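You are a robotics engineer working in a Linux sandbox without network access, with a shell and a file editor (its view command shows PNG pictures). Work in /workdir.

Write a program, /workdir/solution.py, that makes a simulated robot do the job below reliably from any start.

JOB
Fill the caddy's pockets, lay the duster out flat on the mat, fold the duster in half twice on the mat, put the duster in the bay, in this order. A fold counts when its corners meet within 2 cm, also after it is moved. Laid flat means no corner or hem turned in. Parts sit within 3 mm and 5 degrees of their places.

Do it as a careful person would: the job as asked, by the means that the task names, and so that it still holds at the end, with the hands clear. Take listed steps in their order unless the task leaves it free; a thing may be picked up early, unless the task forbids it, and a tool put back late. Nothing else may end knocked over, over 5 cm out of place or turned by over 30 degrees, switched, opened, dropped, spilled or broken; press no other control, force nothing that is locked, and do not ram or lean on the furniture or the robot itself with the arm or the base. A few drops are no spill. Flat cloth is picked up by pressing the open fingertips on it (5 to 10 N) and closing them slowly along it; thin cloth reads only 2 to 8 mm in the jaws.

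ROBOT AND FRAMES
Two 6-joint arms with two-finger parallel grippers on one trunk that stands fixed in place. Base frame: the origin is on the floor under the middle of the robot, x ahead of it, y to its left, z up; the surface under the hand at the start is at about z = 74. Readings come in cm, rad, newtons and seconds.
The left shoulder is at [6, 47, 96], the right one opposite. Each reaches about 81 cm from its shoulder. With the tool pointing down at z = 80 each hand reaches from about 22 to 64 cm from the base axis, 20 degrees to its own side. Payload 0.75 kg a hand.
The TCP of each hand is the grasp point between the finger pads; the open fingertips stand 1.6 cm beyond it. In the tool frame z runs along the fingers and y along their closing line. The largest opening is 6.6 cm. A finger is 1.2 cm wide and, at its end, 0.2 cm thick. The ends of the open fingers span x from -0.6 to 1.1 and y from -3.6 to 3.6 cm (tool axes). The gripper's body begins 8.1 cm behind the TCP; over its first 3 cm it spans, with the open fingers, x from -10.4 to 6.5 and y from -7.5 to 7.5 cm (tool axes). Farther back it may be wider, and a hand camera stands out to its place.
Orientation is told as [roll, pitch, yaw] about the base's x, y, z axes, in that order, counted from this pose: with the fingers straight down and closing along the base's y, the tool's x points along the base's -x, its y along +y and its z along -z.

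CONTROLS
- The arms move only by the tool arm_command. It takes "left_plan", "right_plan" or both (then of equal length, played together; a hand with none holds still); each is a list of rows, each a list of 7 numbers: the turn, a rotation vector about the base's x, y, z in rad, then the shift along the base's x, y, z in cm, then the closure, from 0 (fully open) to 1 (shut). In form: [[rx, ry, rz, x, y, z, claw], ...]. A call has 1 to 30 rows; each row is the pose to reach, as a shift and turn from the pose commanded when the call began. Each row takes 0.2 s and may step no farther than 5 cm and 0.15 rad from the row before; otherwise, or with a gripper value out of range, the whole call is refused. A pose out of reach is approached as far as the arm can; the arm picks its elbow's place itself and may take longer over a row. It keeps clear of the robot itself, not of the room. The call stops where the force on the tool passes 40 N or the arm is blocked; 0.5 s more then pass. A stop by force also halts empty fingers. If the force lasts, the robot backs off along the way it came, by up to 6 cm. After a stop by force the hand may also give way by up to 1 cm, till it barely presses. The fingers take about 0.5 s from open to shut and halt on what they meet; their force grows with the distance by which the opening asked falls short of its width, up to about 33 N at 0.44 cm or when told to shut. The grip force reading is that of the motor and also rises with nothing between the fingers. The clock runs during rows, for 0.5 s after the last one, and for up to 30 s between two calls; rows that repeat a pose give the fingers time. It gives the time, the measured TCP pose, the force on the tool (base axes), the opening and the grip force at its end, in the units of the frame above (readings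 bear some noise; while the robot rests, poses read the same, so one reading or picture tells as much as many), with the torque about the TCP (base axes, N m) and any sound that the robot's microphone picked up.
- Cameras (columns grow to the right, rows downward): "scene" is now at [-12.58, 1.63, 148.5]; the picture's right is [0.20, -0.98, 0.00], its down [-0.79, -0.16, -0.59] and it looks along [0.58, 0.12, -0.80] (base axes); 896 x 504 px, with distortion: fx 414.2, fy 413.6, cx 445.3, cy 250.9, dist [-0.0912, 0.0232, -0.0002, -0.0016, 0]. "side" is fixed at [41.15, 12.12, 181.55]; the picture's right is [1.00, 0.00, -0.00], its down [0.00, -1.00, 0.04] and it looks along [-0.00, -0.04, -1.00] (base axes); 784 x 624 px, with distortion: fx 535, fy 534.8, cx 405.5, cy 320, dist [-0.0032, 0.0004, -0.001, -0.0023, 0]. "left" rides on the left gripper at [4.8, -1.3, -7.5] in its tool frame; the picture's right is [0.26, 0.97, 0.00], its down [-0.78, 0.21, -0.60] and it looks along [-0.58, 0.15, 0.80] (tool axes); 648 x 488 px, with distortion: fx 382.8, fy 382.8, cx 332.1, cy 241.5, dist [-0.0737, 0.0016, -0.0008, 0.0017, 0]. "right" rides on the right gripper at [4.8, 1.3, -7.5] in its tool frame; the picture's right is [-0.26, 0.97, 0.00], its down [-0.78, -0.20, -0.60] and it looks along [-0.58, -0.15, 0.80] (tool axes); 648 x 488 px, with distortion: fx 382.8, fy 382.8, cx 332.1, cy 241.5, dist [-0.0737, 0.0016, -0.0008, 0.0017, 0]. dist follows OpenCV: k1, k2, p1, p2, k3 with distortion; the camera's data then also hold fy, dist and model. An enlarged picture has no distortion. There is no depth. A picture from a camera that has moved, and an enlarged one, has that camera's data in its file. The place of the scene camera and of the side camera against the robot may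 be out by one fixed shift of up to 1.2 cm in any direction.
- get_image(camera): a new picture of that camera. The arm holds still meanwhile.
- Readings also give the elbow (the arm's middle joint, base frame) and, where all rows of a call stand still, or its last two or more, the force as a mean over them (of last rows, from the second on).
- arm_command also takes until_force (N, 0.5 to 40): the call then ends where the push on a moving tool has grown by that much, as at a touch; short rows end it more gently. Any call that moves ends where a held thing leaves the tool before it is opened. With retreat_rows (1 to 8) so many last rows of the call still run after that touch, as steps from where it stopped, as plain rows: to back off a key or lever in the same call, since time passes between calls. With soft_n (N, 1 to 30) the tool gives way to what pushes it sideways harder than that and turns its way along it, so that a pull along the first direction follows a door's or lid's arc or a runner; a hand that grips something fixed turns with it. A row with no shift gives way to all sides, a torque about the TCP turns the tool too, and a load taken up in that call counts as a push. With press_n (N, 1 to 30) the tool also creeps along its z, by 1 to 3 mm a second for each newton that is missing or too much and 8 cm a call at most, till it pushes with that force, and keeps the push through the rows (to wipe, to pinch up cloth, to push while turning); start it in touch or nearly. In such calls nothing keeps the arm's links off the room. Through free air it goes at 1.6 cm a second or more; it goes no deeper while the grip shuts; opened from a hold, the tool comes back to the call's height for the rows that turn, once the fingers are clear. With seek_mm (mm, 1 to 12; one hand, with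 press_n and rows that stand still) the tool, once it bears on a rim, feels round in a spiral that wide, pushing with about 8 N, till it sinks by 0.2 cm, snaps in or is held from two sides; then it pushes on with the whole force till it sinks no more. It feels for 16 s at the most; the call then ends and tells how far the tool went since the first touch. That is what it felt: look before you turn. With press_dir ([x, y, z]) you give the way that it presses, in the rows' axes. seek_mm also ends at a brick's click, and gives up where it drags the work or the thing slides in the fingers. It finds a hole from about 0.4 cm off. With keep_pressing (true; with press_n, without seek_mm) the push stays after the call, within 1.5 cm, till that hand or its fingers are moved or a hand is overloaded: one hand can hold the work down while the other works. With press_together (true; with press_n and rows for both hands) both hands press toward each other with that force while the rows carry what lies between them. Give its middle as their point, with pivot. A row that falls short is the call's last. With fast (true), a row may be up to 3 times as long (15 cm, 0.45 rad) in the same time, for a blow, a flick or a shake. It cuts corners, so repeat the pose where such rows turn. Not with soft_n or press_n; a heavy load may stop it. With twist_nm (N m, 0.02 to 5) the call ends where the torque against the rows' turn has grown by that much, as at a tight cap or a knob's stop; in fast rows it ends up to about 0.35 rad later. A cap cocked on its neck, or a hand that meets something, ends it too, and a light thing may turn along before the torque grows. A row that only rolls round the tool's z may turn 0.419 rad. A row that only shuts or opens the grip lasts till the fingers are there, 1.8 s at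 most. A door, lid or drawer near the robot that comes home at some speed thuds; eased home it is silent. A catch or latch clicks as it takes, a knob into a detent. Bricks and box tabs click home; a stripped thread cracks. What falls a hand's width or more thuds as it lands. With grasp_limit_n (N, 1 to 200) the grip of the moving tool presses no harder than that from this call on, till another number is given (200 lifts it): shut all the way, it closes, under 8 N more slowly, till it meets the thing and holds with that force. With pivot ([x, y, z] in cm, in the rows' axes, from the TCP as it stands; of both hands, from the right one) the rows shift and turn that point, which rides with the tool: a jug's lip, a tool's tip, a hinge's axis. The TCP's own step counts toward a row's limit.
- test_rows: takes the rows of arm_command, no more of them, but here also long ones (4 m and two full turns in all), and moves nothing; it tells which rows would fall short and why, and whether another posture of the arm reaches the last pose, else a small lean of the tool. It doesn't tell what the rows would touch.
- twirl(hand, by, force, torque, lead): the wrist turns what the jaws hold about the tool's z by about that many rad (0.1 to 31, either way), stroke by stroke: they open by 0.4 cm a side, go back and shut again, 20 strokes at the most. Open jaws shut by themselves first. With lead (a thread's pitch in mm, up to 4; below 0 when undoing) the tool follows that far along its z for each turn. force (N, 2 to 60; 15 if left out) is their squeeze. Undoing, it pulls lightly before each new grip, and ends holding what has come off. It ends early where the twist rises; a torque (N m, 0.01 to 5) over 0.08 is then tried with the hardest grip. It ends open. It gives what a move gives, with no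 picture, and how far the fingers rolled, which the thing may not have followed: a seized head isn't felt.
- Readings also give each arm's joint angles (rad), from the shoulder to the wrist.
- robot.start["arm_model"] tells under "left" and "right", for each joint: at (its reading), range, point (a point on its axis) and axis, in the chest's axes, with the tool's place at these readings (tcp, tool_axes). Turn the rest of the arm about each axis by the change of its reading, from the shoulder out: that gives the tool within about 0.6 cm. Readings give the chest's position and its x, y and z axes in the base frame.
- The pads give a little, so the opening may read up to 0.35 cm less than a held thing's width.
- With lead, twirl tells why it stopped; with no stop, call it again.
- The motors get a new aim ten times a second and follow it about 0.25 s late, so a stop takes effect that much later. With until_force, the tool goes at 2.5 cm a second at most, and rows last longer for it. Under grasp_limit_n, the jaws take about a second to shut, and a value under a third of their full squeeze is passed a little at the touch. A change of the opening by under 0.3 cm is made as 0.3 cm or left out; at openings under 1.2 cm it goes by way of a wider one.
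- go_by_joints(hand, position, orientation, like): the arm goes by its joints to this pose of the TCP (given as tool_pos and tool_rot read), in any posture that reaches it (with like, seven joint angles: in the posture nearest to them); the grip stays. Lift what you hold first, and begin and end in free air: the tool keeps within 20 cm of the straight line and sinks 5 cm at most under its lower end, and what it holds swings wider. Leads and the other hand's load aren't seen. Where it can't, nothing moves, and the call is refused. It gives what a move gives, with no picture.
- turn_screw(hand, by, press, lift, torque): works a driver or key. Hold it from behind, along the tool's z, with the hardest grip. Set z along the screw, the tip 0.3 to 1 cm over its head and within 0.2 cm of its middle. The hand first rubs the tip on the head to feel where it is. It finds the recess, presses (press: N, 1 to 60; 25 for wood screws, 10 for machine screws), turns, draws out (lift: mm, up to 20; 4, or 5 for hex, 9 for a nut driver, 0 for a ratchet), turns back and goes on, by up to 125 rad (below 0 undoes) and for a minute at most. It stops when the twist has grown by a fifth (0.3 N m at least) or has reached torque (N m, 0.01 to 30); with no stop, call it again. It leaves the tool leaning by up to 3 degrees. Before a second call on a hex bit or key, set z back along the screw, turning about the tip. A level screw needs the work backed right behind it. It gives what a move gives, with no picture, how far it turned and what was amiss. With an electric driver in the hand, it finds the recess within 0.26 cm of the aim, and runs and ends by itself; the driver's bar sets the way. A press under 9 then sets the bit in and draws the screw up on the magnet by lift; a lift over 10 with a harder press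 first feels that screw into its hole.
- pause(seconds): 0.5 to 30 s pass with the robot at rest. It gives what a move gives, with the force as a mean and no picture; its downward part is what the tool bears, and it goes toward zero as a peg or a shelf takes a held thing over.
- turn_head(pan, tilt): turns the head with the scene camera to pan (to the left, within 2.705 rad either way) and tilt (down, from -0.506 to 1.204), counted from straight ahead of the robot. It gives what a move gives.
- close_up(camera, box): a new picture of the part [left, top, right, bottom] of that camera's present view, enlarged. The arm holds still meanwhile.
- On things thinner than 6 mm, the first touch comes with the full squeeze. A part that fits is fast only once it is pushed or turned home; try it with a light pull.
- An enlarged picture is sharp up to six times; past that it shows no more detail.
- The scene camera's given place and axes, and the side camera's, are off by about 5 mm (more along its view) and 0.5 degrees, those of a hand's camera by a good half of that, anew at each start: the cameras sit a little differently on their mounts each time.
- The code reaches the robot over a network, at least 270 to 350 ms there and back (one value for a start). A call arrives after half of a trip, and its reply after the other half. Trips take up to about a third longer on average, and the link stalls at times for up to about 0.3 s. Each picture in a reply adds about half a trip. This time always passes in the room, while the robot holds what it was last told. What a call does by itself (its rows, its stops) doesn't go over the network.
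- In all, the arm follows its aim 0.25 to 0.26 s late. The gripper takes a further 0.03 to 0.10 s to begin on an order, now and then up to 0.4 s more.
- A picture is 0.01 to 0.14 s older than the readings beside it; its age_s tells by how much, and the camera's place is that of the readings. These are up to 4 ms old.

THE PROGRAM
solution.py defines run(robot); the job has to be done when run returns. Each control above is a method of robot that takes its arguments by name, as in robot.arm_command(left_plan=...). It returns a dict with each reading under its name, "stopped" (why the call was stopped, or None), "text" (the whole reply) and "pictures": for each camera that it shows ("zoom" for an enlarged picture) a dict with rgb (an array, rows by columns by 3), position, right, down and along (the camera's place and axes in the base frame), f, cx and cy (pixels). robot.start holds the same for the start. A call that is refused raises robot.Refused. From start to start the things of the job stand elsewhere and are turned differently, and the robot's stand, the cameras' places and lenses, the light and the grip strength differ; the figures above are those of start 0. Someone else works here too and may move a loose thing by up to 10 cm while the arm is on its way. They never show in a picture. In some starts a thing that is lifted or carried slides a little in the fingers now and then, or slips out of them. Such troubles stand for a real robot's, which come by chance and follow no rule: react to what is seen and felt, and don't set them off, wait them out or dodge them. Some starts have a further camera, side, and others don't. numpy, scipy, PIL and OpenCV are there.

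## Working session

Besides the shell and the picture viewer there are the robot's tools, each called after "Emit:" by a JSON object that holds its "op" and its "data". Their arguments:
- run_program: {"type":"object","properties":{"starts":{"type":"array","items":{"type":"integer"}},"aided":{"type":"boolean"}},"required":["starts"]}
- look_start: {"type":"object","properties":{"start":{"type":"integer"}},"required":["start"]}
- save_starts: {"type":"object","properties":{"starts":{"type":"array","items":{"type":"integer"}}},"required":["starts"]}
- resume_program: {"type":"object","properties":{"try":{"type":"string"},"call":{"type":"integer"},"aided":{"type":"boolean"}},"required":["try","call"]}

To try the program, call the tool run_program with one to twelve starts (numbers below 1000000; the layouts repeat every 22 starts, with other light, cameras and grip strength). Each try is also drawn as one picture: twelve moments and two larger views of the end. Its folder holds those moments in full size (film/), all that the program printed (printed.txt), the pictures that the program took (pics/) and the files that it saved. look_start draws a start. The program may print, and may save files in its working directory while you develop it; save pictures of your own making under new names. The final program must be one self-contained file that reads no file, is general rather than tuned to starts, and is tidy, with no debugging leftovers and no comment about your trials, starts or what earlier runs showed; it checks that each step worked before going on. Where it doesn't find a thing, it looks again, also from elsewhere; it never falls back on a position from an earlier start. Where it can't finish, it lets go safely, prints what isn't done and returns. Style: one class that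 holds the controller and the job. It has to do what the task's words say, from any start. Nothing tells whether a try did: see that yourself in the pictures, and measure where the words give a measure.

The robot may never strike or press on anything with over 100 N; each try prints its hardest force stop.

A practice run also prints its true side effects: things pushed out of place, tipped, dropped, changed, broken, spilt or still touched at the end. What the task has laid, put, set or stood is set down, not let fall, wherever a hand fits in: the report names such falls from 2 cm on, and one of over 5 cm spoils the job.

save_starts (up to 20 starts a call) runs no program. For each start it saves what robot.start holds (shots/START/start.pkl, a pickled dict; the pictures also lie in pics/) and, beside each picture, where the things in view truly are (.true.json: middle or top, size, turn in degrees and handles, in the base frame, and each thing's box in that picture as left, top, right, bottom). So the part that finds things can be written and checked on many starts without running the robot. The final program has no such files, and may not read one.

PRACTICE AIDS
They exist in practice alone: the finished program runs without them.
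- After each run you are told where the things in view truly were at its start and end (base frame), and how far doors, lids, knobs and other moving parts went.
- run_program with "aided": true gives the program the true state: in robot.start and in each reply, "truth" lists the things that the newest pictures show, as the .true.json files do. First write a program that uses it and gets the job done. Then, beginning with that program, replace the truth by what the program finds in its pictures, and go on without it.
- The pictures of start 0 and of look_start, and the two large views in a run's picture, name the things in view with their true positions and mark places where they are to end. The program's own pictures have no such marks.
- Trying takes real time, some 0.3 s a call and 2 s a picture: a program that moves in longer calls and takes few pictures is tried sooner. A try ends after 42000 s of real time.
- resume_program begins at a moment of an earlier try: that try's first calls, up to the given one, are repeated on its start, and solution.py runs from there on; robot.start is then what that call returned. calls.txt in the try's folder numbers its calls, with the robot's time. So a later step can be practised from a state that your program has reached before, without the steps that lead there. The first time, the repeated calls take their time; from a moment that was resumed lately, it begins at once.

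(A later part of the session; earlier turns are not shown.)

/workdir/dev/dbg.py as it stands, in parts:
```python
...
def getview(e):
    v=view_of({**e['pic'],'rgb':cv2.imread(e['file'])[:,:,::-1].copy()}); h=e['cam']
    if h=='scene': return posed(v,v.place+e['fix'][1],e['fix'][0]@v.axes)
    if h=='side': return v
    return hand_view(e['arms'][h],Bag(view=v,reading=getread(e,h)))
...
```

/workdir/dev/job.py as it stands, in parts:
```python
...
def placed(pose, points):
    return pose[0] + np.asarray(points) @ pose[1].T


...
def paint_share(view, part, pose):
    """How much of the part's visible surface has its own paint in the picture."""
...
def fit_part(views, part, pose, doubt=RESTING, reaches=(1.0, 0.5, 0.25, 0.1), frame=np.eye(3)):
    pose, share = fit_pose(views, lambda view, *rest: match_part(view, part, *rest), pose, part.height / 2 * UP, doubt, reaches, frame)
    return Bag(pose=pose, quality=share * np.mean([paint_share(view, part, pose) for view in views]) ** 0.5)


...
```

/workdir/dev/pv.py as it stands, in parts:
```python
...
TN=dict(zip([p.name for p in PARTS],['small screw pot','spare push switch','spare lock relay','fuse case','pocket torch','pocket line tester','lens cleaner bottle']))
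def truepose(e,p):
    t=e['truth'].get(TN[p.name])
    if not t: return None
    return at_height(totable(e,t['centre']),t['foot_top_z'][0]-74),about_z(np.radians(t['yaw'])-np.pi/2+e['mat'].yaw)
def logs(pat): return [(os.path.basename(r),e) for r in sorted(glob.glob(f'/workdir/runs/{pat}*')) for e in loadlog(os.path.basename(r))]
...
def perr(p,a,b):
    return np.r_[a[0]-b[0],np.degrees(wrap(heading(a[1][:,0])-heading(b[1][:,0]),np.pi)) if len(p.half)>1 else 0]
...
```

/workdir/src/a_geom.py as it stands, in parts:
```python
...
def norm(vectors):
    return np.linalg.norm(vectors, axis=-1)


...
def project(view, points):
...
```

```bash
cd /workdir; cat dev/dbg.py dev/pa.py dev/pv.py dev/cl3.py dev/pick.py solution.py; ls runs | tail -20; ls runs/026_start10; df -h /workdir | tail -1
```

```text
import sys,time,pickle,os
from job import *
np.set_printoptions(precision=2, suppress=True, linewidth=200)
cv2.setNumThreads(1)
class Dbg(CaddyJob):
    def __init__(s,robot):
        s.out=open('log.txt','w'); s.n=0; s.t0=time.time(); s.truth={}; s.log=[]; s.tag=None
        st=robot.start
        if 'arm_model' not in st:
            s.robot=robot; return
        s.keep(st); super().__init__(robot)
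    def keep(s,r):
        for t in r.get('truth') or []: s.truth[t['name']]=t
    def call(s,c,**k):
        r=super().call(c,**k); s.n+=1; s.keep(r)
        if r.get('stopped') and 'until_force' not in k: s.note('   STOPPED '+str(r['stopped']))
        if c in('get_image','close_up'):
            P=next(iter(r['pictures'].values()))
            s.log.append(dict(n=s.n,cam=k['camera'],tag=s.tag,pic={a:b for a,b in P.items() if a!='rgb'},read={a:b for a,b in s.state.items() if a not in('pictures','text','truth')},truth=dict(s.truth),fix=s.scene_fix,arms={h:Bag(**vars(a)) for h,a in s.arms.items()},mat=s.mat,gap=dict(s.gap)))
            pickle.dump(s.log,open('log.pkl','wb'))
        return r
    def note(s,*a): print(f"[{s.n}|p{len(s.log)}|t{s.state['t']:.0f}|r{time.time()-s.t0:.0f}]",*a,file=s.out,flush=True)
    def show(s,tag,*hs):
        s.note(tag,*(f"{h[0]}: p={s.pose(h)[0]} e={s.pose(h)[0]-s.goal(h)[0]} F={s.state[h+'_wrist_force']} o={s.opening(h)} g={s.state[h+'_grasp_force']}" for h in hs))
    def side(s,pts):
        w=s.frame['side']; px=project(w,pts).reshape(-1,2); size=np.array(w.rgb.shape[1::-1])
        lo=np.clip(px.min(0),0,size-40); hi=np.clip(px.max(0),lo+39,size)
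        return s.grab('side',[int(v) for v in np.r_[lo,hi]])
    def save(s,name=None):
        d={k:v for k,v in vars(s).items() if k not in('robot','out','log','shots')}
        pickle.dump(d,open(name or f'state{s.n}.pkl','wb')); s.note('saved state')
    def restore(s,name):
        st=s.robot.start; vars(s).update(pickle.load(open(name,'rb'))); s.t0=time.time(); s.shots={h:[] for h in SIDE}
    def off(s):
        "table frame minus true frame, at the mat"
        return np.r_[s.mat.centre-np.array(s.truth['mat']['top'][:2]),0]
    def to_table(s,P):
        P=np.array(P,float); m=np.array(s.truth['mat']['top']); return (P-m)@about_z(s.mat.yaw).T+at_height(s.mat.centre,0.)
    def dus(s,tag=''):
        d=s.truth['duster']; s.note('duster',tag,d['own_corners'],'open',d['lies_open'],'top',d['top_z']); return s.to_table(d['own_corners'])
def box(c,r,h=0.):
    return at_height(np.array(c)[:2]+r*np.array([[1,1],[1,-1],[-1,1],[-1,-1.]]),h)
def loadlog(run):
    import glob
    run=sorted(glob.glob(f'/workdir/runs/{run}' if 'start' in run else f'/workdir/runs/{run}*'))[0]
    log=pickle.load(open(run+'/log.pkl','rb')); fs=[f for f in sorted(glob.glob(run+'/pics/*.png'),key=lambda f:int(os.path.basename(f).split('_')[0])) if not os.path.basename(f).startswith('000')]
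    for e,f in zip(log,fs): e['file']=f
    return log
def getview(e):
    v=view_of({**e['pic'],'rgb':cv2.imread(e['file'])[:,:,::-1].copy()}); h=e['cam']
    if h=='scene': return posed(v,v.place+e['fix'][1],e['fix'][0]@v.axes)
    if h=='side': return v
    return hand_view(e['arms'][h],Bag(view=v,reading=getread(e,h)))
def getread(e,h): return np.array(e['read'][h+'_tool_pos']),Rotation.from_euler('xyz',e['read'][h+'_tool_rot']).as_matrix()@DOWNWARD
def getpose(e,h): return true_pose(e['arms'][h],*getread(e,h))
def totable(e,P):
    m=np.array(e['truth']['mat']['top']); return (np.array(P,float)-m)@about_z(e['mat'].yaw).T+at_height(e['mat'].centre,0.)
L,R_=LEFT,RIGHT
def start_no(): 
    import re
    return int(re.search(r'start(\d+)',os.getcwd()).group(1))
def setup(j):
    f=f'/workdir/cache/{start_no()}.pkl'; os.makedirs('/workdir/cache',exist_ok=True)
    j.park(L,R_)
    if os.path.exists(f):
        j.mat,j.scene_fix,errs,j.frame['scene']=pickle.load(open(f,'rb')); j.call('turn_head',pan=-0.1,tilt=0.9)
        for h in SIDE: j.arms[h].errors=errs[h]
    else:
        assert j.find_table()
        for h in (R_,L):
            j.tag='cal'; ok=j.calibrate(h); a=j.arms[h].errors
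            j.note(h,ok,len(j.shots[h]),'%.2f'%j.refit_arm(h),np.degrees(a[:6]),a[6:12],np.degrees(a[12:])); j.park(h)
        j.frame['scene'].maps.clear()
        pickle.dump((j.mat,j.scene_fix,{h:j.arms[h].errors for h in SIDE},j.frame['scene']),open(f,'wb'))
    j.tag=None
def guarded(cls,body):
    def run(robot):
        import traceback
        j=cls(robot)
        try: body(j)
        except Exception: traceback.print_exc(file=j.out); j.out.flush(); print('EXC')
    return run
from cl3 import *
TN=dict(zip([p.name for p in PARTS],['small screw pot','spare push switch','spare lock relay','fuse case','pocket torch','pocket line tester','lens cleaner bottle']))
class P3(D3):
    def tr(s,p):
        t=s.truth.get(TN[p.name]); return t and f"true {s.to_table(t['centre'])[:2]} foot {t['foot_top_z'][0]-74:.1f} yaw {t['yaw']} tilt {t['tilt']}"
    def survey(s):
        s.tag='survey'; ok=super().survey(); s.log[-1]['found']=dict(s.found); s.log[-1]['caddy']=s.caddy; s.dump(); s.save(f's{s.n}.pkl')
        s.note('SURVEY',''.join('S' if s.is_seated(p) else '-' if p.name not in s.found else 'u' if s.found[p.name][1][2,2]>.9 else 'F' for p in PARTS),s.caddy and s.caddy[0][:2])
        for p in PARTS:
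            t=s.truth.get(TN[p.name])
            if t and (p.name not in s.found or t['tilt']>3 or norm(placed(s.found[p.name],p.height/2*UP)-s.to_table(t['centre']))>.3): s.note('   !!',p.name,s.found.get(p.name,[0])[0],s.tr(p))
        return ok
    def move_part(s,pl):
        s.note('MOVE',pl.part.name,pl.hand,'seat' if pl.rim else 'aside',f'cost {pl.cost:.1f} lean {np.degrees(np.arcsin(-pl.grip[1][2,0])):.0f} w {pl.width}',s.found[pl.part.name][0][:2],pl.target[0][:2]); s.tag='pick '+pl.part.name; super().move_part(pl)
    def pick(s,pl):
        h=super().pick(pl); s.note('  picked',h and h[0]-undone(pl.grip)[0],s.opening(pl.hand),s.tr(pl.part)); s.tag='put '+pl.part.name; return h
    def check_hold(s,pl,v,held):
        h=super().check_hold(pl,v,held); s.log[-1].update(held=held,held2=h,caddy=s.caddy,hand=pl.hand); s.dump(); return h
    def put(s,pl,h):
        ok=super().put(pl,h); s.note('  put',ok,s.opening(pl.hand)); return ok
    def scene(s,*a):
        return super().scene(*a)
import sys,glob; sys.path.insert(0,'/workdir/dev')
from dbg import *
TN=dict(zip([p.name for p in PARTS],['small screw pot','spare push switch','spare lock relay','fuse case','pocket torch','pocket line tester','lens cleaner bottle']))
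def truepose(e,p):
    t=e['truth'].get(TN[p.name])
    if not t: return None
    return at_height(totable(e,t['centre']),t['foot_top_z'][0]-74),about_z(np.radians(t['yaw'])-np.pi/2+e['mat'].yaw)
def logs(pat): return [(os.path.basename(r),e) for r in sorted(glob.glob(f'/workdir/runs/{pat}*')) for e in loadlog(os.path.basename(r))]
def draw(v,items,im=None):
    im=v.rgb[:,:,::-1].copy() if im is None else im
    for P,col in items:
        for q in project(v,P): 
            if np.all(np.abs(q)<5000): cv2.circle(im,(int(round(q[0]*16)),int(round(q[1]*16))),10,col,-1,cv2.LINE_AA,4)
    return im
def part_pts(v,p,pose):
    m=match_part(v,p,pose,3); return placed(pose,m.points) if m else np.zeros((0,3))
def perr(p,a,b):
    return np.r_[a[0]-b[0],np.degrees(wrap(heading(a[1][:,0])-heading(b[1][:,0]),np.pi)) if len(p.half)>1 else 0]
def crop(v,p,pose,n=330,r=None):
    c=placed(pose,p.height/2*UP); q=project(v,c); s=v.focal[0]/norm(c-v.place); k=n/((r or (p.height+4))*s)
    M=np.array([[k,0,n/2-k*q[0]],[0,k,n/2-k*q[1]]]); im=cv2.warpAffine(v.rgb[:,:,::-1].copy(),M,(n,n),flags=cv2.INTER_CUBIC)
    eye=within(pose,v.place); facing=np.sum(p.normals*unit(eye-p.middles),1)[p.sides]; front=facing>0
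    shown=np.where(front.all(1),(p.painted|p.creased)&(facing.min(1)>.15),front.any(1)&p.convex); shown[shown]=~is_hidden(p,p.points[shown],eye)
    for q in project(v,placed(pose,p.points[shown])): cv2.circle(im,tuple(int(a) for a in (M@[*q,1])*16),12,(255,255,0),-1,cv2.LINE_AA,4)
    return im
def grid(ims,cols):
    ims=ims+[np.zeros_like(ims[0])]*(-len(ims)%cols); cv2.imwrite('/workdir/v/s.png',np.vstack([np.hstack(ims[i:i+cols]) for i in range(0,len(ims),cols)]))
from dbg import *
import job
class D3(Dbg):
    def play(s,rows,o):
        ok=super().play(rows,o)
        if 'short' in s.state['text']: s.note('   SHORT',' | '.join(l for l in s.state['text'].split('\n') if 'short' in l)[:300])
        return ok
    def take_up(s,hs):
        super().take_up(hs); s.note('  up',*[f"{h[0]} {s.tip(h)} o={s.opening(h)} g={s.state[h+'_grasp_force']}" for h in hs])
    def come_down(s,poses,*a):
        super().come_down(poses,*a)
        for h,(p,R) in poses.items(): s.plan.setdefault(h,p+tip_offset(R)); s.plan.setdefault(h+'y',R[:,1])
        s.dump()
        s.note('  at',*[f"{h[0]} e={s.pose(h)[0]-p} lean={np.degrees(np.arcsin(-R[2,0])):.0f} F={s.state[h+'_wrist_force'][2]}" for h,(p,R) in poses.items()])
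    def smooth_out(s,hs,*a):
        s.note('  down',*[f"{h[0]} {s.tip(h)} o={s.opening(h)}" for h in hs]); super().smooth_out(hs,*a)
    def pull_taut(s,*a):
        w=super().pull_taut(*a); s.note('  width %.1f'%w); return w
    def best_pair(s,*a):
        b=super().best_pair(*a); s.note('pair',b and (round(b.merit,2),b.way)); return b
    def see_duster(s):
        d=super().see_duster(); s.plan={}; s.log[-1]['plan']=s.plan; s.log[-1]['laid']=s.laid; s.log[-1]['tag']='duster'; s.dump()
        r=fit_rectangle(d.outline); t=s.truth.get('duster'); x=''
        if t:
            C=np.array(t['own_corners']); D=norm(C[:,None]-C[None]); x=f'true {t["lies_open"]} top {t["top_z"]-74:.1f} {[round(float(D[i,k]),1) for i,k in((0,1),(1,2),(2,3),(3,0),(0,2),(1,3))]}'
        s.note(f'LOOK {d.area/CLOTH**2:.2f} at',r.centre-s.mat.centre,r.size,'%.0f'%np.degrees(r.yaw),r.blunt,'%.2f'%r.stray,x); s.save(f's{s.n}.pkl'); return d
    def dump(s): pickle.dump(s.log,open('log.pkl','wb'))
    def save(s,name):
        for v in s.frame.values(): v.maps.clear()
        pickle.dump({k:v for k,v in vars(s).items() if k not in('robot','out','log','shots')},open(name,'wb'))
    def cloth_loop(s,n,folds=0):
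        for k in range(n):
            d=s.see_duster(); r=fit_rectangle(d.outline)
            if folds==2 and r.size.max()<19: break
            if folds>=1 and has_shape(r,CLOTH/2,CLOTH,1.5): s.note('FOLD2'); s.fold_across(r); folds=2; continue
            p=s.first_fold_pinches(r)
            if p: s.note('FOLD1'); s.fold_lengthwise(p); folds=1; continue
            folds=0; s.open_further(d,s.laid is None)
        else: s.see_duster()
import sys,glob; sys.path.insert(0,'/workdir/dev')
from dbg import *
from sheet import sheet
import re
run,pat,cols=sys.argv[1],sys.argv[2],int(sys.argv[3])
fs=[e['file'] for r in sorted(glob.glob(f'/workdir/runs/{run}*')) for e in loadlog(os.path.basename(r)) if re.search(pat,e['tag'] or '')]
if len(sys.argv)>4: fs=fs[int(sys.argv[4]):int(sys.argv[5])]
sheet(fs,'/workdir/v/s.png',cols,1680//cols); print(len(fs))
import sys; sys.path.insert(0,'/workdir/dev')
from pa import *
def body(j):
    setup(j); j.note('DONE',j.fill_caddy())
run=guarded(P3,body)
022_start3
023_start0
023_start11
023_start14
023_start16
023_start7
023_start9
024_start0
024_start10
024_start14
024_start3
024_start7
024_start9
025_start0
026_start0
026_start10
026_start16
026_start3
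026_start7
026_start9
calls.txt
film
film.png
log.pkl
log.txt
pics
printed.txt
s10.pkl
s110.pkl
s131.pkl
s140.pkl
s15.pkl
s152.pkl
s161.pkl
s170.pkl
s179.pkl
s188.pkl
s197.pkl
s20.pkl
s206.pkl
s215.pkl
s25.pkl
s3.pkl
s30.pkl
s35.pkl
s40.pkl
s61.pkl
s86.pkl
solution.py
/dev/vda        252G  4.0G   78G   5% /
```

```bash
cd /workdir; cat > dev/t15.py <<'E'
from pv import *
ims=[]
for r,e in logs('026'):
    if (e['tag'] or '').startswith('pick') and e['cam'] in SIDE:
        name=e['tag'][5:]; p=[q for q in PARTS if q.name==name][0]
        t=e['truth'].get(TN[name])
        if not t or t['tilt']>3: continue
        v=getview(e); tp=truepose(e,p)
        out=[]
        for reaches in ((1.6,.8,.25,.1),(0.8,.4,.25,.1),(.5,.25,.1)):
            f=fit_part([v],p,tp,reaches=reaches); out.append(f'{f.quality:.2f} {perr(p,f.pose,tp)[[0,1,3]]}')
        q=project(v,placed(tp,p.height/2*UP))
        print(r[4:],e['n'],name,q.round(0),'d %.0f'%norm(v.place-tp[0]),*out,'paint %.2f'%paint_share(v,p,f.pose))
E
cd dev; time python3 t15.py
```

```text
start0 13 screw pot [333. 114.] d 19 0.65 [-0.   -0.02  0.  ] 0.66 [-0.   -0.03  0.  ] 0.66 [-0.   -0.03  0.  ] paint 0.85
start0 15 screw pot [331. 111.] d 16 0.69 [-0.03 -0.06  0.  ] 0.70 [-0.03 -0.06  0.  ] 0.73 [-0.03 -0.05  0.  ] paint 0.86
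start0 39 lock relay [328.  84.] d 21 0.93 [ 0.02 -0.01 -0.49] 0.93 [ 0.02 -0.01 -0.48] 0.93 [ 0.02 -0.01 -0.48] paint 1.00
start0 41 lock relay [333. 126.] d 16 0.95 [ 0.04 -0.06 -0.21] 0.95 [ 0.04 -0.06 -0.22] 0.97 [ 0.04 -0.06 -0.21] paint 1.00
start0 67 fuse case [328.  85.] d 21 0.85 [0.06 0.05 0.4 ] 0.85 [0.06 0.05 0.39] 0.85 [0.06 0.05 0.39] paint 0.75
start0 69 fuse case [333. 120.] d 16 0.86 [0.06 0.03 0.4 ] 0.86 [0.06 0.03 0.4 ] 0.86 [0.06 0.03 0.4 ] paint 0.81
start0 93 line tester [331.  96.] d 20 0.98 [ 0.08  0.04 -0.07] 0.98 [ 0.08  0.04 -0.07] 0.98 [ 0.08  0.04 -0.07] paint 0.96
start0 95 line tester [341. 129.] d 18 0.98 [ 0.11  0.04 -0.06] 0.98 [ 0.11  0.04 -0.05] 0.98 [ 0.11  0.04 -0.06] paint 0.96
start0 114 push switch [334.  56.] d 23 0.51 [-0.01 -0.02  0.  ] 0.48 [ 0.   -0.02  0.  ] 0.51 [-0.02 -0.03  0.  ] paint 0.88
start0 119 push switch [330.  57.] d 23 0.56 [ 0.03 -0.03  0.  ] 0.55 [ 0.02 -0.03  0.  ] 0.55 [ 0.01 -0.03  0.  ] paint 0.86
start0 121 push switch [367. 100.] d 16 0.42 [-0.   -0.03  0.  ] 0.41 [ 0.03 -0.02  0.  ] 0.42 [ 0.02 -0.03  0.  ] paint 0.84
start0 165 push switch [330.  78.] d 20 0.66 [0.03 0.02 0.  ] 0.68 [0.03 0.02 0.  ] 0.68 [0.03 0.02 0.  ] paint 0.85
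start0 167 push switch [328. 125.] d 16 0.50 [ 0.03 -0.    0.  ] 0.46 [ 0.02 -0.02  0.  ] 0.50 [0.03 0.   0.  ] paint 0.87
start0 201 torch [332. 113.] d 23 0.77 [ 0.09 -0.01  0.  ] 0.77 [ 0.09 -0.01  0.  ] 0.78 [ 0.09 -0.01  0.  ] paint 1.00
start0 204 torch [356. 130.] d 17 0.78 [ 0.08 -0.02  0.  ] 0.79 [ 0.08 -0.02  0.  ] 0.78 [ 0.08 -0.02  0.  ] paint 1.00
start0 214 torch [332. 108.] d 22 0.78 [0.05 0.05 0.  ] 0.76 [0.05 0.05 0.  ] 0.77 [0.05 0.05 0.  ] paint 1.00
start0 216 torch [369. 139.] d 17 0.78 [0.05 0.03 0.  ] 0.77 [0.05 0.03 0.  ] 0.76 [0.05 0.02 0.  ] paint 1.00
start0 227 torch [328. 104.] d 22 0.80 [-0.01 -0.04  0.  ] 0.79 [-0.02 -0.04  0.  ] 0.78 [-0.02 -0.04  0.  ] paint 1.00
start0 229 torch [330. 137.] d 17 0.86 [ 0.01 -0.03  0.  ] 0.86 [ 0.01 -0.03  0.  ] 0.86 [ 0.01 -0.03  0.  ] paint 0.99
start0 239 torch [328. 105.] d 22 0.77 [ 0.01 -0.03  0.  ] 0.76 [ 0.   -0.03  0.  ] 0.76 [ 0.01 -0.03  0.  ] paint 1.00
start0 242 torch [322. 149.] d 18 0.88 [0.04 0.01 0.  ] 0.89 [0.04 0.01 0.  ] 0.88 [0.04 0.01 0.  ] paint 0.99
start0 252 torch [327. 109.] d 22 0.79 [0.   0.06 0.  ] 0.79 [0.   0.06 0.  ] 0.79 [0.   0.06 0.  ] paint 1.00
start0 254 torch [291. 149.] d 17 0.79 [0.05 0.08 0.  ] 0.80 [0.05 0.08 0.  ] 0.79 [0.05 0.08 0.  ] paint 0.99
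start0 264 line tester [336.  84.] d 20 0.96 [ 0.1   0.05 -0.02] 0.96 [ 0.1   0.05 -0.02] 0.96 [ 0.1   0.05 -0.02] paint 0.96
start0 266 line tester [331. 121.] d 17 0.96 [0.1  0.03 0.1 ] 0.96 [0.1  0.03 0.1 ] 0.96 [0.1  0.03 0.1 ] paint 0.95
start0 284 lens cleaner [319. 112.] d 21 0.56 [-0.01 -0.03  0.  ] 0.56 [-0.01 -0.03  0.  ] 0.54 [-0.01 -0.03  0.  ] paint 0.88
start0 286 lens cleaner [331. 139.] d 17 0.68 [-0.01 -0.04  0.  ] 0.67 [-0.01 -0.04  0.  ] 0.66 [-0.01 -0.05  0.  ] paint 0.98
start10 5 screw pot [337.  74.] d 21 0.53 [-0.1 -0.   0. ] 0.56 [-0.1 -0.   0. ] 0.55 [-0.1  -0.01  0.  ] paint 0.82
start10 7 screw pot [215. -11.] d 16 0.28 [ 0.04 -0.11  0.  ] 0.28 [ 0.03 -0.11  0.  ] 0.28 [ 0.03 -0.11  0.  ] paint 0.93
start10 12 screw pot [339.  73.] d 21 0.60 [ 0.01 -0.08  0.  ] 0.61 [ 0.01 -0.08  0.  ] 0.60 [ 0.01 -0.08  0.  ] paint 0.85
start10 17 screw pot [328.  78.] d 21 0.63 [-0.01 -0.03  0.  ] 0.63 [-0.01 -0.03  0.  ] 0.63 [-0.01 -0.03  0.  ] paint 0.84
start10 22 screw pot [331.  78.] d 21 0.63 [-0.01 -0.04  0.  ] 0.65 [-0.01 -0.04  0.  ] 0.63 [-0.01 -0.03  0.  ] paint 0.84
start10 27 screw pot [335.  80.] d 21 0.63 [ 0.03 -0.03  0.  ] 0.62 [ 0.03 -0.03  0.  ] 0.62 [ 0.03 -0.03  0.  ] paint 0.83
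start10 32 screw pot [326.  78.] d 21 0.62 [-0.03 -0.03  0.  ] 0.62 [-0.03 -0.03  0.  ] 0.63 [-0.03 -0.03  0.  ] paint 0.84
start10 37 screw pot [330.  79.] d 22 0.63 [-0.02 -0.02  0.  ] 0.63 [-0.02 -0.02  0.  ] 0.65 [-0.02 -0.02  0.  ] paint 0.84
start10 42 screw pot [333.  71.] d 21 0.55 [-0.01 -0.08  0.  ] 0.55 [-0.01 -0.08  0.  ] 0.53 [-0.01 -0.08  0.  ] paint 0.82
start10 44 screw pot [334. 110.] d 16 0.59 [-0.02 -0.06  0.  ] 0.59 [-0.02 -0.06  0.  ] 0.59 [-0.02 -0.06  0.  ] paint 0.85
start10 63 push switch [337.  80.] d 21 0.73 [-0.02  0.04  0.  ] 0.73 [-0.02  0.04  0.  ] 0.74 [-0.02  0.04  0.  ] paint 0.84
start10 65 push switch [337. 119.] d 16 0.72 [-0.03  0.05  0.  ] 0.69 [-0.03  0.05  0.  ] 0.75 [-0.03  0.05  0.  ] paint 0.90
start10 88 lock relay [330.  78.] d 21 0.97 [-0.02 -0.02  0.37] 0.97 [-0.02 -0.02  0.37] 0.98 [-0.02 -0.02  0.71] paint 1.00
start10 90 lock relay [331. 120.] d 16 0.89 [-0.01 -0.04  0.28] 0.89 [-0.01 -0.04  0.28] 0.87 [-0.01 -0.04  0.28] paint 1.00
start10 112 fuse case [333.  78.] d 22 0.87 [0.02 0.06 0.19] 0.87 [0.02 0.06 0.19] 0.87 [0.02 0.06 0.19] paint 0.77
start10 114 fuse case [337. 116.] d 16 0.81 [0.02 0.07 0.42] 0.80 [0.02 0.07 0.42] 0.80 [0.02 0.07 0.42] paint 0.84
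start10 133 torch [339.  93.] d 21 0.76 [-0.01 -0.01  0.  ] 0.75 [-0.01 -0.01  0.  ] 0.77 [-0.01 -0.01  0.  ] paint 0.96
start10 135 torch [337. 126.] d 18 0.79 [-0.04  0.02  0.  ] 0.78 [-0.03  0.02  0.  ] 0.78 [-0.03  0.02  0.  ] paint 0.99
start10 142 torch [334.  91.] d 22 0.80 [-0.01  0.08  0.  ] 0.81 [-0.01  0.08  0.  ] 0.80 [-0.    0.08  0.  ] paint 0.99
start10 144 torch [337. 124.] d 18 0.68 [-0.02  0.07  0.  ] 0.69 [-0.02  0.07  0.  ] 0.70 [-0.02  0.07  0.  ] paint 0.97
start10 154 torch [334.  95.] d 21 0.86 [0.   0.01 0.  ] 0.85 [0.   0.01 0.  ] 0.86 [0.01 0.01 0.  ] paint 1.00
start10 156 torch [337. 125.] d 18 0.79 [-0.    0.01  0.  ] 0.78 [-0.    0.01  0.  ] 0.79 [-0.    0.01  0.  ] paint 1.00
start10 163 torch [336.  91.] d 22 0.84 [-0.02  0.03  0.  ] 0.86 [-0.02  0.03  0.  ] 0.85 [-0.02  0.03  0.  ] paint 0.99
start10 165 torch [337. 124.] d 18 0.71 [-0.01 -0.    0.  ] 0.72 [-0.01 -0.    0.  ] 0.73 [-0.01 -0.    0.  ] paint 0.98
start10 172 torch [336.  94.] d 22 0.83 [0.01 0.01 0.  ] 0.84 [0.01 0.01 0.  ] 0.85 [0.01 0.01 0.  ] paint 1.00
start10 174 torch [332. 124.] d 17 0.83 [0.01 0.03 0.  ] 0.83 [0.01 0.04 0.  ] 0.84 [0.01 0.04 0.  ] paint 1.00
start10 181 torch [332.  94.] d 21 0.81 [-0.05  0.02  0.  ] 0.81 [-0.05  0.02  0.  ] 0.82 [-0.05  0.03  0.  ] paint 1.00
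start10 183 torch [335. 121.] d 18 0.84 [-0.04  0.04  0.  ] 0.85 [-0.04  0.04  0.  ] 0.82 [-0.04  0.04  0.  ] paint 1.00
start10 190 torch [335.  92.] d 22 0.84 [-0.04  0.08  0.  ] 0.83 [-0.04  0.08  0.  ] 0.83 [-0.04  0.08  0.  ] paint 1.00
start10 192 torch [330. 119.] d 18 0.79 [-0.09  0.04  0.  ] 0.79 [-0.09  0.05  0.  ] 0.80 [-0.09  0.05  0.  ] paint 1.00
start10 199 torch [336.  90.] d 21 0.84 [0.01 0.05 0.  ] 0.85 [0.01 0.05 0.  ] 0.84 [0.01 0.05 0.  ] paint 0.99
start10 201 torch [339. 127.] d 18 0.72 [0.03 0.07 0.  ] 0.73 [0.03 0.07 0.  ] 0.74 [0.03 0.07 0.  ] paint 0.98
start10 208 torch [336.  95.] d 21 0.83 [-0.    0.07  0.  ] 0.86 [-0.    0.07  0.  ] 0.86 [-0.    0.07  0.  ] paint 1.00
start10 210 torch [331. 119.] d 18 0.83 [-0.04  0.08  0.  ] 0.82 [-0.03  0.08  0.  ] 0.83 [-0.03  0.08  0.  ] paint 1.00
start10 217 torch [335.  90.] d 21 0.81 [-0.01  0.07  0.  ] 0.83 [-0.01  0.07  0.  ] 0.83 [-0.01  0.07  0.  ] paint 0.99
start10 219 torch [341. 125.] d 18 0.74 [0.01 0.05 0.  ] 0.74 [0.01 0.05 0.  ] 0.74 [0.01 0.05 0.  ] paint 0.99
start16 6 screw pot [328.  81.] d 21 0.68 [0.01 0.04 0.  ] 0.64 [0.   0.04 0.  ] 0.63 [0.   0.04 0.  ] paint 0.84
start16 8 screw pot [332. 126.] d 16 0.77 [0.01 0.02 0.  ] 0.76 [0.   0.02 0.  ] 0.77 [0.   0.02 0.  ] paint 0.85
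start16 32 lock relay [330.  89.] d 21 0.99 [-0.04 -0.05  0.33] 0.99 [-0.04 -0.05  0.33] 0.99 [-0.04 -0.05  0.33] paint 1.00
start16 34 lock relay [331. 125.] d 16 0.93 [-0.07 -0.03  0.71] 0.93 [-0.07 -0.03  0.7 ] 0.93 [-0.07 -0.03  0.71] paint 1.00
start16 59 push switch [335. 112.] d 21 0.47 [-0.11  0.07  0.  ] 0.71 [-0.08  0.07  0.  ] 0.71 [-0.09  0.07  0.  ] paint 0.84
start16 65 push switch [339. 119.] d 21 0.71 [-0.08  0.06  0.  ] 0.73 [-0.07  0.06  0.  ] 0.78 [-0.07  0.06  0.  ] paint 0.86
start16 71 push switch [339. 114.] d 21 0.69 [-0.08  0.08  0.  ] 0.70 [-0.08  0.07  0.  ] 0.74 [-0.08  0.07  0.  ] paint 0.84
start16 77 push switch [335. 119.] d 21 0.74 [-0.07  0.06  0.  ] 0.70 [-0.07  0.06  0.  ] 0.73 [-0.07  0.06  0.  ] paint 0.85
start16 83 push switch [342. 120.] d 21 0.72 [-0.09  0.08  0.  ] 0.70 [-0.09  0.08  0.  ] 0.73 [-0.09  0.08  0.  ] paint 0.85
start16 89 push switch [341. 118.] d 21 0.74 [-0.07  0.09  0.  ] 0.72 [-0.07  0.09  0.  ] 0.68 [-0.07  0.09  0.  ] paint 0.85
start16 95 push switch [337. 118.] d 21 0.71 [-0.07  0.07  0.  ] 0.73 [-0.07  0.07  0.  ] 0.73 [-0.07  0.07  0.  ] paint 0.84
start16 101 push switch [337. 112.] d 21 0.70 [-0.09  0.06  0.  ] 0.69 [-0.09  0.06  0.  ] 0.73 [-0.08  0.06  0.  ] paint 0.84
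start16 107 push switch [339. 115.] d 21 0.67 [-0.07  0.08  0.  ] 0.70 [-0.07  0.08  0.  ] 0.71 [-0.07  0.08  0.  ] paint 0.84
start16 113 push switch [341. 118.] d 21 0.71 [-0.07  0.09  0.  ] 0.72 [-0.07  0.09  0.  ] 0.72 [-0.07  0.09  0.  ] paint 0.84
start16 119 push switch [341. 120.] d 21 0.74 [-0.09  0.08  0.  ] 0.67 [-0.09  0.08  0.  ] 0.73 [-0.09  0.07  0.  ] paint 0.85
start16 125 push switch [344. 117.] d 21 0.68 [-0.08  0.06  0.  ] 0.70 [-0.07  0.05  0.  ] 0.72 [-0.07  0.05  0.  ] paint 0.83
start16 131 push switch [341. 112.] d 21 0.69 [-0.09  0.07  0.  ] 0.68 [-0.09  0.07  0.  ] 0.69 [-0.09  0.07  0.  ] paint 0.83
start16 137 push switch [342. 117.] d 21 0.06 [-0.07  0.06  0.  ] 0.72 [-0.07  0.06  0.  ] 0.73 [-0.07  0.06  0.  ] paint 0.84
start16 143 push switch [336. 117.] d 21 0.69 [-0.08  0.08  0.  ] 0.71 [-0.09  0.08  0.  ] 0.64 [-0.08  0.08  0.  ] paint 0.83
start16 149 push switch [340. 118.] d 21 0.71 [-0.08  0.07  0.  ] 0.72 [-0.08  0.07  0.  ] 0.72 [-0.09  0.07  0.  ] paint 0.84
start16 155 push switch [340. 114.] d 21 0.72 [-0.09  0.07  0.  ] 0.66 [-0.09  0.07  0.  ] 0.66 [-0.1   0.07  0.  ] paint 0.83
start16 161 push switch [342. 115.] d 21 0.69 [-0.09  0.09  0.  ] 0.72 [-0.09  0.09  0.  ] 0.74 [-0.09  0.09  0.  ] paint 0.83
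start16 167 push switch [340. 120.] d 21 0.71 [-0.09  0.06  0.  ] 0.72 [-0.09  0.06  0.  ] 0.72 [-0.09  0.06  0.  ] paint 0.84
start3 5 screw pot [330.  85.] d 21 0.58 [ 0.02 -0.03  0.  ] 0.58 [ 0.02 -0.04  0.  ] 0.57 [ 0.02 -0.04  0.  ] paint 0.84
start3 7 screw pot [339. 128.] d 16 0.70 [ 0.   -0.09  0.  ] 0.73 [ 0.   -0.09  0.  ] 0.70 [ 0.   -0.09  0.  ] paint 0.85
start3 32 push switch [339.  73.] d 22 0.71 [0.2  0.04 0.  ] 0.71 [0.2  0.05 0.  ] 0.67 [0.21 0.04 0.  ] paint 0.97
start3 42 push switch [299.  12.] d 19 0.28 [0.18 0.03 0.  ] 0.30 [0.19 0.03 0.  ] 0.16 [0.2  0.03 0.  ] paint 0.84
start3 45 push switch [121.  46.] d 17 0.39 [0.1  0.11 0.  ] 0.39 [0.1  0.12 0.  ] 0.40 [0.09 0.11 0.  ] paint 1.00
start3 50 lock relay [283. 144.] d 16 0.75 [-0.01 -0.05 -0.02] 0.74 [-0.01 -0.05 -0.02] 0.75 [-0.01 -0.05 -0.02] paint 0.96
start3 52 lock relay [338. 141.] d 15 0.98 [-0.03 -0.05  0.59] 0.98 [-0.03 -0.05  0.58] 0.98 [-0.03 -0.05  0.58] paint 1.00
start3 73 lock relay [267. 127.] d 16 0.79 [ 0.06 -0.18 -0.31] 0.79 [ 0.06 -0.18 -0.3 ] 0.79 [ 0.06 -0.18 -0.3 ] paint 0.98
start3 75 lock relay [328. 140.] d 16 0.80 [ 0.06 -0.16 -0.47] 0.80 [ 0.06 -0.16 -0.46] 0.79 [ 0.06 -0.16 -0.45] paint 1.00
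start3 97 lock relay [369.  73.] d 16 0.92 [ 0.02 -0.01  0.26] 0.92 [ 0.02 -0.01  0.26] 0.92 [ 0.02 -0.01  0.26] paint 1.00
start3 99 lock relay [357. 126.] d 16 1.00 [ 0.03 -0.02  0.36] 1.00 [ 0.03 -0.02  0.36] 1.00 [ 0.03 -0.02  0.36] paint 1.00
start3 122 fuse case [271.  71.] d 15 0.53 [ 0.14 -0.11 -0.77] 0.53 [ 0.14 -0.11 -0.77] 0.56 [ 0.1  -0.1  -0.77] paint 0.83
start3 124 fuse case [322. 129.] d 15 0.87 [ 0.09 -0.08 -0.05] 0.87 [ 0.09 -0.08 -0.05] 0.87 [ 0.09 -0.08 -0.05] paint 0.83
start3 147 lens cleaner [275.   7.] d 14 0.33 [0.15 0.07 0.  ] 0.33 [0.14 0.04 0.  ] 0.34 [0.15 0.06 0.  ] paint 0.67
start3 149 lens cleaner [344. 135.] d 18 0.74 [0.17 0.04 0.  ] 0.74 [0.18 0.04 0.  ] 0.73 [0.17 0.04 0.  ] paint 0.78
start3 173 lens cleaner [309. 186.] d 16 0.69 [-0.04 -0.08  0.  ] 0.69 [-0.04 -0.09  0.  ] 0.69 [-0.04 -0.08  0.  ] paint 0.96
start3 175 lens cleaner [324. 153.] d 17 0.69 [-0.03 -0.11  0.  ] 0.68 [-0.03 -0.11  0.  ] 0.68 [-0.03 -0.11  0.  ] paint 0.97
start3 203 lens cleaner [370.  79.] d 15 0.50 [0.07 0.07 0.  ] 0.50 [0.07 0.07 0.  ] 0.53 [0.07 0.07 0.  ] paint 0.98
start3 205 lens cleaner [326. 141.] d 15 0.61 [0.03 0.09 0.  ] 0.62 [0.02 0.09 0.  ] 0.62 [0.02 0.09 0.  ] paint 0.99
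start3 229 lens cleaner [305. 173.] d 16 0.70 [ 0.   -0.11  0.  ] 0.69 [ 0.   -0.11  0.  ] 0.68 [ 0.   -0.11  0.  ] paint 0.96
start3 231 lens cleaner [342. 157.] d 17 0.66 [-0.06 -0.11  0.  ] 0.66 [-0.06 -0.11  0.  ] 0.69 [-0.06 -0.11  0.  ] paint 0.99
start3 260 lens cleaner [376. 140.] d 16 0.61 [-0.03  0.11  0.  ] 0.59 [-0.03  0.1   0.  ] 0.64 [-0.03  0.11  0.  ] paint 0.99
start3 262 lens cleaner [324. 140.] d 15 0.54 [0.06 0.08 0.  ] 0.41 [0.1  0.16 0.  ] 0.54 [0.07 0.08 0.  ] paint 0.99
start3 288 lens cleaner [314. 167.] d 16 0.68 [-0.03 -0.05  0.  ] 0.68 [-0.03 -0.05  0.  ] 0.69 [-0.03 -0.05  0.  ] paint 0.96
start3 290 lens cleaner [329. 159.] d 17 0.70 [-0.03 -0.09  0.  ] 0.69 [-0.03 -0.09  0.  ] 0.71 [-0.03 -0.09  0.  ] paint 0.96
start7 5 screw pot [331.  94.] d 21 0.56 [-0.01 -0.04  0.  ] 0.57 [-0.01 -0.04  0.  ] 0.58 [-0.01 -0.04  0.  ] paint 0.83
start7 7 screw pot [322. 143.] d 16 0.67 [ 0.01 -0.04  0.  ] 0.70 [ 0.01 -0.04  0.  ] 0.64 [ 0.01 -0.04  0.  ] paint 0.83
start7 32 push switch [329.  86.] d 21 0.89 [ 0.17 -0.07  0.  ] 0.85 [ 0.17 -0.07  0.  ] 0.84 [ 0.17 -0.07  0.  ] paint 1.00
start7 34 push switch [ 252. -133.] d 17 0.00 [0. 0. 0.] 0.00 [0. 0. 0.] 0.00 [0. 0. 0.] paint 0.00
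start7 39 lock relay [328.  99.] d 21 1.00 [ 0.07  0.08 -0.58] 1.00 [ 0.07  0.08 -0.58] 1.00 [ 0.07  0.08 -0.58] paint 1.00
start7 41 lock relay [319. 131.] d 16 0.85 [ 0.1   0.08 -0.66] 0.93 [ 0.1   0.07 -1.41] 0.85 [ 0.1   0.08 -0.67] paint 1.00
start7 67 fuse case [336. 101.] d 21 0.78 [0.11 0.14 0.27] 0.78 [0.11 0.14 0.27] 0.78 [0.11 0.14 0.28] paint 0.72
start7 69 fuse case [323. 131.] d 16 0.81 [0.13 0.1  0.08] 0.82 [0.13 0.1  0.09] 0.83 [0.13 0.1  0.08] paint 0.76
start7 89 fuse case [317.  97.] d 21 0.57 [ 0.02 -0.02 -1.14] 0.57 [ 0.02 -0.02 -1.16] 0.57 [ 0.02 -0.02 -1.1 ] paint 0.71
start7 91 fuse case [328. 138.] d 16 0.65 [ 0.02 -0.03  0.11] 0.65 [ 0.02 -0.03  0.11] 0.64 [ 0.02 -0.03  0.09] paint 0.80
start7 110 lens cleaner [322. 105.] d 22 0.57 [ 0.05 -0.13  0.  ] 0.57 [ 0.05 -0.13  0.  ] 0.58 [ 0.05 -0.13  0.  ] paint 0.81
start7 112 lens cleaner [312. 136.] d 17 0.62 [ 0.07 -0.09  0.  ] 0.60 [ 0.07 -0.1   0.  ] 0.64 [ 0.07 -0.09  0.  ] paint 0.76
start7 133 line tester [312. 100.] d 21 0.75 [ 0.09 -0.08 -1.05] 0.75 [ 0.09 -0.08 -1.07] 0.75 [ 0.09 -0.08 -1.04] paint 0.95
start7 135 line tester [326. 143.] d 17 0.78 [ 0.11 -0.09 -1.05] 0.78 [ 0.11 -0.09 -1.06] 0.80 [ 0.1  -0.09 -0.94] paint 0.95
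start7 154 line tester [343. 103.] d 19 0.98 [ 0.19  0.09 -0.48] 0.98 [ 0.19  0.09 -0.47] 0.98 [ 0.19  0.09 -0.48] paint 0.96
start7 156 line tester [315. 130.] d 18 0.97 [ 0.2   0.08 -0.57] 0.97 [ 0.2   0.08 -0.57] 0.97 [ 0.2   0.08 -0.57] paint 0.96
start7 180 line tester [317.  99.] d 21 0.87 [ 0.13 -0.09 -0.64] 0.86 [ 0.13 -0.09 -0.63] 0.87 [ 0.13 -0.09 -0.65] paint 0.95
start7 182 line tester [321. 140.] d 17 0.84 [ 0.13 -0.05 -0.72] 0.84 [ 0.13 -0.05 -0.72] 0.85 [ 0.13 -0.05 -0.71] paint 0.95
start7 210 line tester [319.  97.] d 20 0.87 [ 0.09 -0.12 -0.65] 0.87 [ 0.09 -0.12 -0.64] 0.88 [ 0.09 -0.12 -0.65] paint 0.95
start7 212 line tester [317. 141.] d 17 0.81 [ 0.11 -0.11 -0.42] 0.81 [ 0.11 -0.11 -0.43] 0.81 [ 0.11 -0.11 -0.42] paint 0.95
start7 233 line tester [325. 106.] d 21 0.87 [-0.   -0.01 -0.11] 0.86 [-0.   -0.01 -0.14] 0.86 [-0.   -0.01 -0.14] paint 0.96
start7 235 line tester [327. 139.] d 17 0.88 [ 0.03 -0.02 -0.08] 0.87 [ 0.03 -0.02 -0.07] 0.87 [ 0.03 -0.02 -0.08] paint 0.95
start7 258 line tester [311.  98.] d 19 0.87 [ 0.11 -0.11 -0.26] 0.88 [ 0.11 -0.11 -0.25] 0.88 [ 0.11 -0.11 -0.24] paint 0.95
start7 260 line tester [324. 136.] d 19 0.79 [ 0.12 -0.1  -0.72] 0.79 [ 0.12 -0.1  -0.71] 0.79 [ 0.12 -0.1  -0.72] paint 0.95
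start7 286 line tester [320. 103.] d 21 0.93 [ 0.12 -0.14 -0.47] 0.93 [ 0.12 -0.14 -0.47] 0.93 [ 0.12 -0.14 -0.47] paint 0.96
start7 288 line tester [319. 139.] d 17 0.85 [ 0.15 -0.11 -0.37] 0.85 [ 0.15 -0.11 -0.37] 0.85 [ 0.15 -0.11 -0.38] paint 0.95
start7 309 line tester [332. 104.] d 21 0.98 [ 0.16 -0.03 -0.8 ] 0.98 [ 0.16 -0.03 -0.8 ] 0.98 [ 0.16 -0.03 -0.8 ] paint 0.96
start7 311 line tester [315. 134.] d 17 0.77 [ 0.16 -0.03 -0.84] 0.74 [ 0.16 -0.03 -0.77] 0.74 [ 0.17 -0.02 -0.67] paint 0.95
start7 329 line tester [332. 104.] d 21 0.98 [ 0.16  0.02 -0.81] 0.98 [ 0.16  0.02 -0.81] 0.98 [ 0.16  0.02 -0.81] paint 0.96
start7 331 line tester [327. 143.] d 17 0.92 [ 0.16  0.   -1.21] 0.92 [ 0.16 -0.   -1.21] 0.92 [ 0.16  0.   -1.21] paint 0.93
start7 353 line tester [324.  98.] d 21 0.81 [ 0.09 -0.09 -0.55] 0.80 [ 0.09 -0.09 -0.55] 0.80 [ 0.09 -0.09 -0.54] paint 0.95
start7 355 line tester [322. 135.] d 17 0.79 [ 0.08 -0.08  0.15] 0.79 [ 0.08 -0.08  0.15] 0.79 [ 0.08 -0.08  0.15] paint 0.95
start9 6 screw pot [331.  89.] d 21 0.54 [0.45 0.2  0.  ] 0.44 [0.44 0.2  0.  ] 0.53 [0.45 0.2  0.  ] paint 0.83
start9 8 screw pot [320. 123.] d 16 0.39 [0.51 0.08 0.  ] 0.00 [0.5  0.07 0.  ] 0.39 [0.52 0.08 0.  ] paint 0.84
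start9 14 screw pot [331.  88.] d 21 0.54 [0.44 0.19 0.  ] 0.55 [0.44 0.19 0.  ] 0.56 [0.44 0.19 0.  ] paint 0.83
start9 16 screw pot [321. 128.] d 16 0.39 [0.47 0.08 0.  ] 0.44 [0.47 0.09 0.  ] 0.42 [0.47 0.09 0.  ] paint 0.83
start9 21 screw pot [330.  93.] d 21 0.55 [0.43 0.19 0.  ] 0.53 [0.43 0.18 0.  ] 0.57 [0.43 0.18 0.  ] paint 0.83
start9 23 screw pot [321. 123.] d 16 0.49 [0.45 0.12 0.  ] 0.46 [0.45 0.12 0.  ] 0.00 [0.45 0.13 0.  ] paint 0.83
start9 45 push switch [325.  95.] d 21 0.61 [0.06 0.09 0.  ] 0.65 [0.06 0.08 0.  ] 0.64 [0.06 0.09 0.  ] paint 0.94
start9 47 push switch [328. 129.] d 16 0.56 [0.07 0.07 0.  ] 0.58 [0.07 0.07 0.  ] 0.60 [0.08 0.06 0.  ] paint 1.00
start9 71 lock relay [334.  80.] d 21 0.95 [ 0.38 -0.08 -0.99] 0.95 [ 0.38 -0.08 -0.99] 0.97 [ 0.38 -0.08 -1.  ] paint 1.00
start9 73 lock relay [314. 137.] d 16 0.92 [ 0.38 -0.12 -1.01] 0.92 [ 0.38 -0.12 -1.  ] 0.93 [ 0.38 -0.12 -1.01] paint 1.00
start9 97 fuse case [318.  78.] d 21 0.72 [ 0.28 -0.17 -0.56] 0.72 [ 0.28 -0.17 -0.56] 0.72 [ 0.28 -0.17 -0.57] paint 0.68
start9 99 fuse case [329. 145.] d 16 0.75 [ 0.28 -0.18 -0.7 ] 0.75 [ 0.28 -0.18 -0.71] 0.79 [ 0.28 -0.18 -0.74] paint 0.73
start9 121 lens cleaner [322. 111.] d 21 0.47 [ 0.26 -0.01  0.  ] 0.53 [ 0.28 -0.01  0.  ] 0.40 [ 0.26 -0.01  0.  ] paint 0.92
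start9 123 lens cleaner [322. 153.] d 17 0.29 [0.2  0.03 0.  ] 0.31 [0.19 0.03 0.  ] 0.26 [0.21 0.02 0.  ] paint 0.98
start9 128 lens cleaner [316. 115.] d 21 0.43 [0.22 0.01 0.  ] 0.24 [0.21 0.02 0.  ] 0.26 [0.21 0.01 0.  ] paint 0.94
start9 130 lens cleaner [326. 151.] d 17 0.31 [0.18 0.04 0.  ] 0.18 [0.19 0.03 0.  ] 0.15 [0.19 0.03 0.  ] paint 0.98
start9 135 lens cleaner [320. 108.] d 21 0.35 [ 0.33 -0.03  0.  ] 0.28 [ 0.33 -0.01  0.  ] 0.34 [ 0.32 -0.03  0.  ] paint 0.91
start9 137 lens cleaner [324. 152.] d 17 0.15 [ 0.24 -0.04  0.  ] 0.00 [ 0.23 -0.03  0.  ] 0.30 [ 0.22 -0.04  0.  ] paint 0.98
start9 165 line tester [324. 101.] d 21 0.82 [-0.01 -0.18 -1.71] 0.82 [-0.01 -0.18 -1.71] 0.82 [-0.01 -0.18 -1.71] paint 0.96
start9 167 line tester [330. 140.] d 17 0.79 [ 0.04 -0.22 -1.44] 0.79 [ 0.04 -0.22 -1.44] 0.79 [ 0.04 -0.22 -1.45] paint 0.95
start9 191 torch [330.  96.] d 21 0.75 [0.29 0.03 0.  ] 0.72 [0.29 0.03 0.  ] 0.77 [0.3  0.03 0.  ] paint 0.99
start9 193 torch [325. 129.] d 17 0.84 [ 0.35 -0.01  0.  ] 0.84 [ 0.35 -0.01  0.  ] 0.85 [ 0.35 -0.01  0.  ] paint 1.00
start9 203 torch [327.  98.] d 21 0.69 [ 0.35 -0.09  0.  ] 0.71 [ 0.35 -0.09  0.  ] 0.71 [ 0.35 -0.09  0.  ] paint 0.98
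start9 205 torch [319. 130.] d 17 0.68 [ 0.36 -0.15  0.  ] 0.69 [ 0.36 -0.16  0.  ] 0.66 [ 0.36 -0.15  0.  ] paint 0.98
start9 213 torch [327.  99.] d 21 0.66 [ 0.28 -0.2   0.  ] 0.64 [ 0.28 -0.21  0.  ] 0.64 [ 0.28 -0.21  0.  ] paint 0.93
start9 216 torch [307. 139.] d 17 0.70 [ 0.2  -0.23  0.  ] 0.72 [ 0.21 -0.23  0.  ] 0.71 [ 0.2  -0.23  0.  ] paint 0.98
start9 232 torch [325. 111.] d 21 0.66 [ 0.19 -0.2   0.  ] 0.66 [ 0.19 -0.2   0.  ] 0.68 [ 0.19 -0.2   0.  ] paint 0.94
start9 234 torch [325. 139.] d 18 0.76 [ 0.23 -0.19  0.  ] 0.76 [ 0.23 -0.19  0.  ] 0.77 [ 0.23 -0.2   0.  ] paint 0.99
start9 242 torch [337. 105.] d 21 0.79 [ 0.1 -0.1  0. ] 0.75 [ 0.1 -0.1  0. ] 0.79 [ 0.1 -0.1  0. ] paint 0.98
start9 244 torch [327. 138.] d 17 0.77 [ 0.12 -0.08  0.  ] 0.77 [ 0.12 -0.08  0.  ] 0.79 [ 0.12 -0.08  0.  ] paint 1.00
start9 254 torch [333.  96.] d 21 0.83 [0.01 0.02 0.  ] 0.82 [0.01 0.02 0.  ] 0.83 [0.01 0.02 0.  ] paint 1.00
start9 256 torch [324. 138.] d 17 0.85 [0.11 0.01 0.  ] 0.85 [0.1  0.01 0.  ] 0.85 [0.1  0.01 0.  ] paint 1.00
start9 266 torch [331.  95.] d 21 0.82 [0.17 0.08 0.  ] 0.82 [0.16 0.08 0.  ] 0.82 [0.17 0.08 0.  ] paint 0.98
start9 268 torch [324. 138.] d 17 0.84 [0.19 0.01 0.  ] 0.83 [0.19 0.01 0.  ] 0.83 [0.19 0.01 0.  ] paint 1.00
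start9 278 torch [318. 100.] d 21 0.73 [0.3  0.03 0.  ] 0.74 [0.3  0.03 0.  ] 0.74 [0.3  0.03 0.  ] paint 0.98
start9 280 torch [329. 134.] d 17 0.85 [0.25 0.02 0.  ] 0.85 [0.25 0.02 0.  ] 0.85 [0.25 0.02 0.  ] paint 1.00
start9 290 torch [328. 116.] d 21 0.67 [ 0.35 -0.13  0.  ] 0.68 [ 0.35 -0.13  0.  ] 0.66 [ 0.35 -0.13  0.  ] paint 0.93
start9 292 torch [314. 131.] d 17 0.67 [ 0.36 -0.14  0.  ] 0.66 [ 0.36 -0.15  0.  ] 0.67 [ 0.36 -0.15  0.  ] paint 0.98
start9 300 torch [322. 111.] d 21 0.64 [ 0.35 -0.15  0.  ] 0.63 [ 0.35 -0.15  0.  ] 0.65 [ 0.35 -0.15  0.  ] paint 0.93
start9 302 torch [316. 137.] d 17 0.68 [ 0.34 -0.17  0.  ] 0.69 [ 0.35 -0.17  0.  ] 0.70 [ 0.35 -0.17  0.  ] paint 0.99
start9 309 torch [333. 107.] d 21 0.67 [ 0.14 -0.22  0.  ] 0.66 [ 0.14 -0.23  0.  ] 0.67 [ 0.14 -0.22  0.  ] paint 0.95
start9 311 torch [319. 146.] d 17 0.72 [ 0.13 -0.19  0.  ] 0.71 [ 0.13 -0.19  0.  ] 0.70 [ 0.13 -0.19  0.  ] paint 1.00
real	0m14.096s
user	0m13.223s
sys	0m0.687s
```

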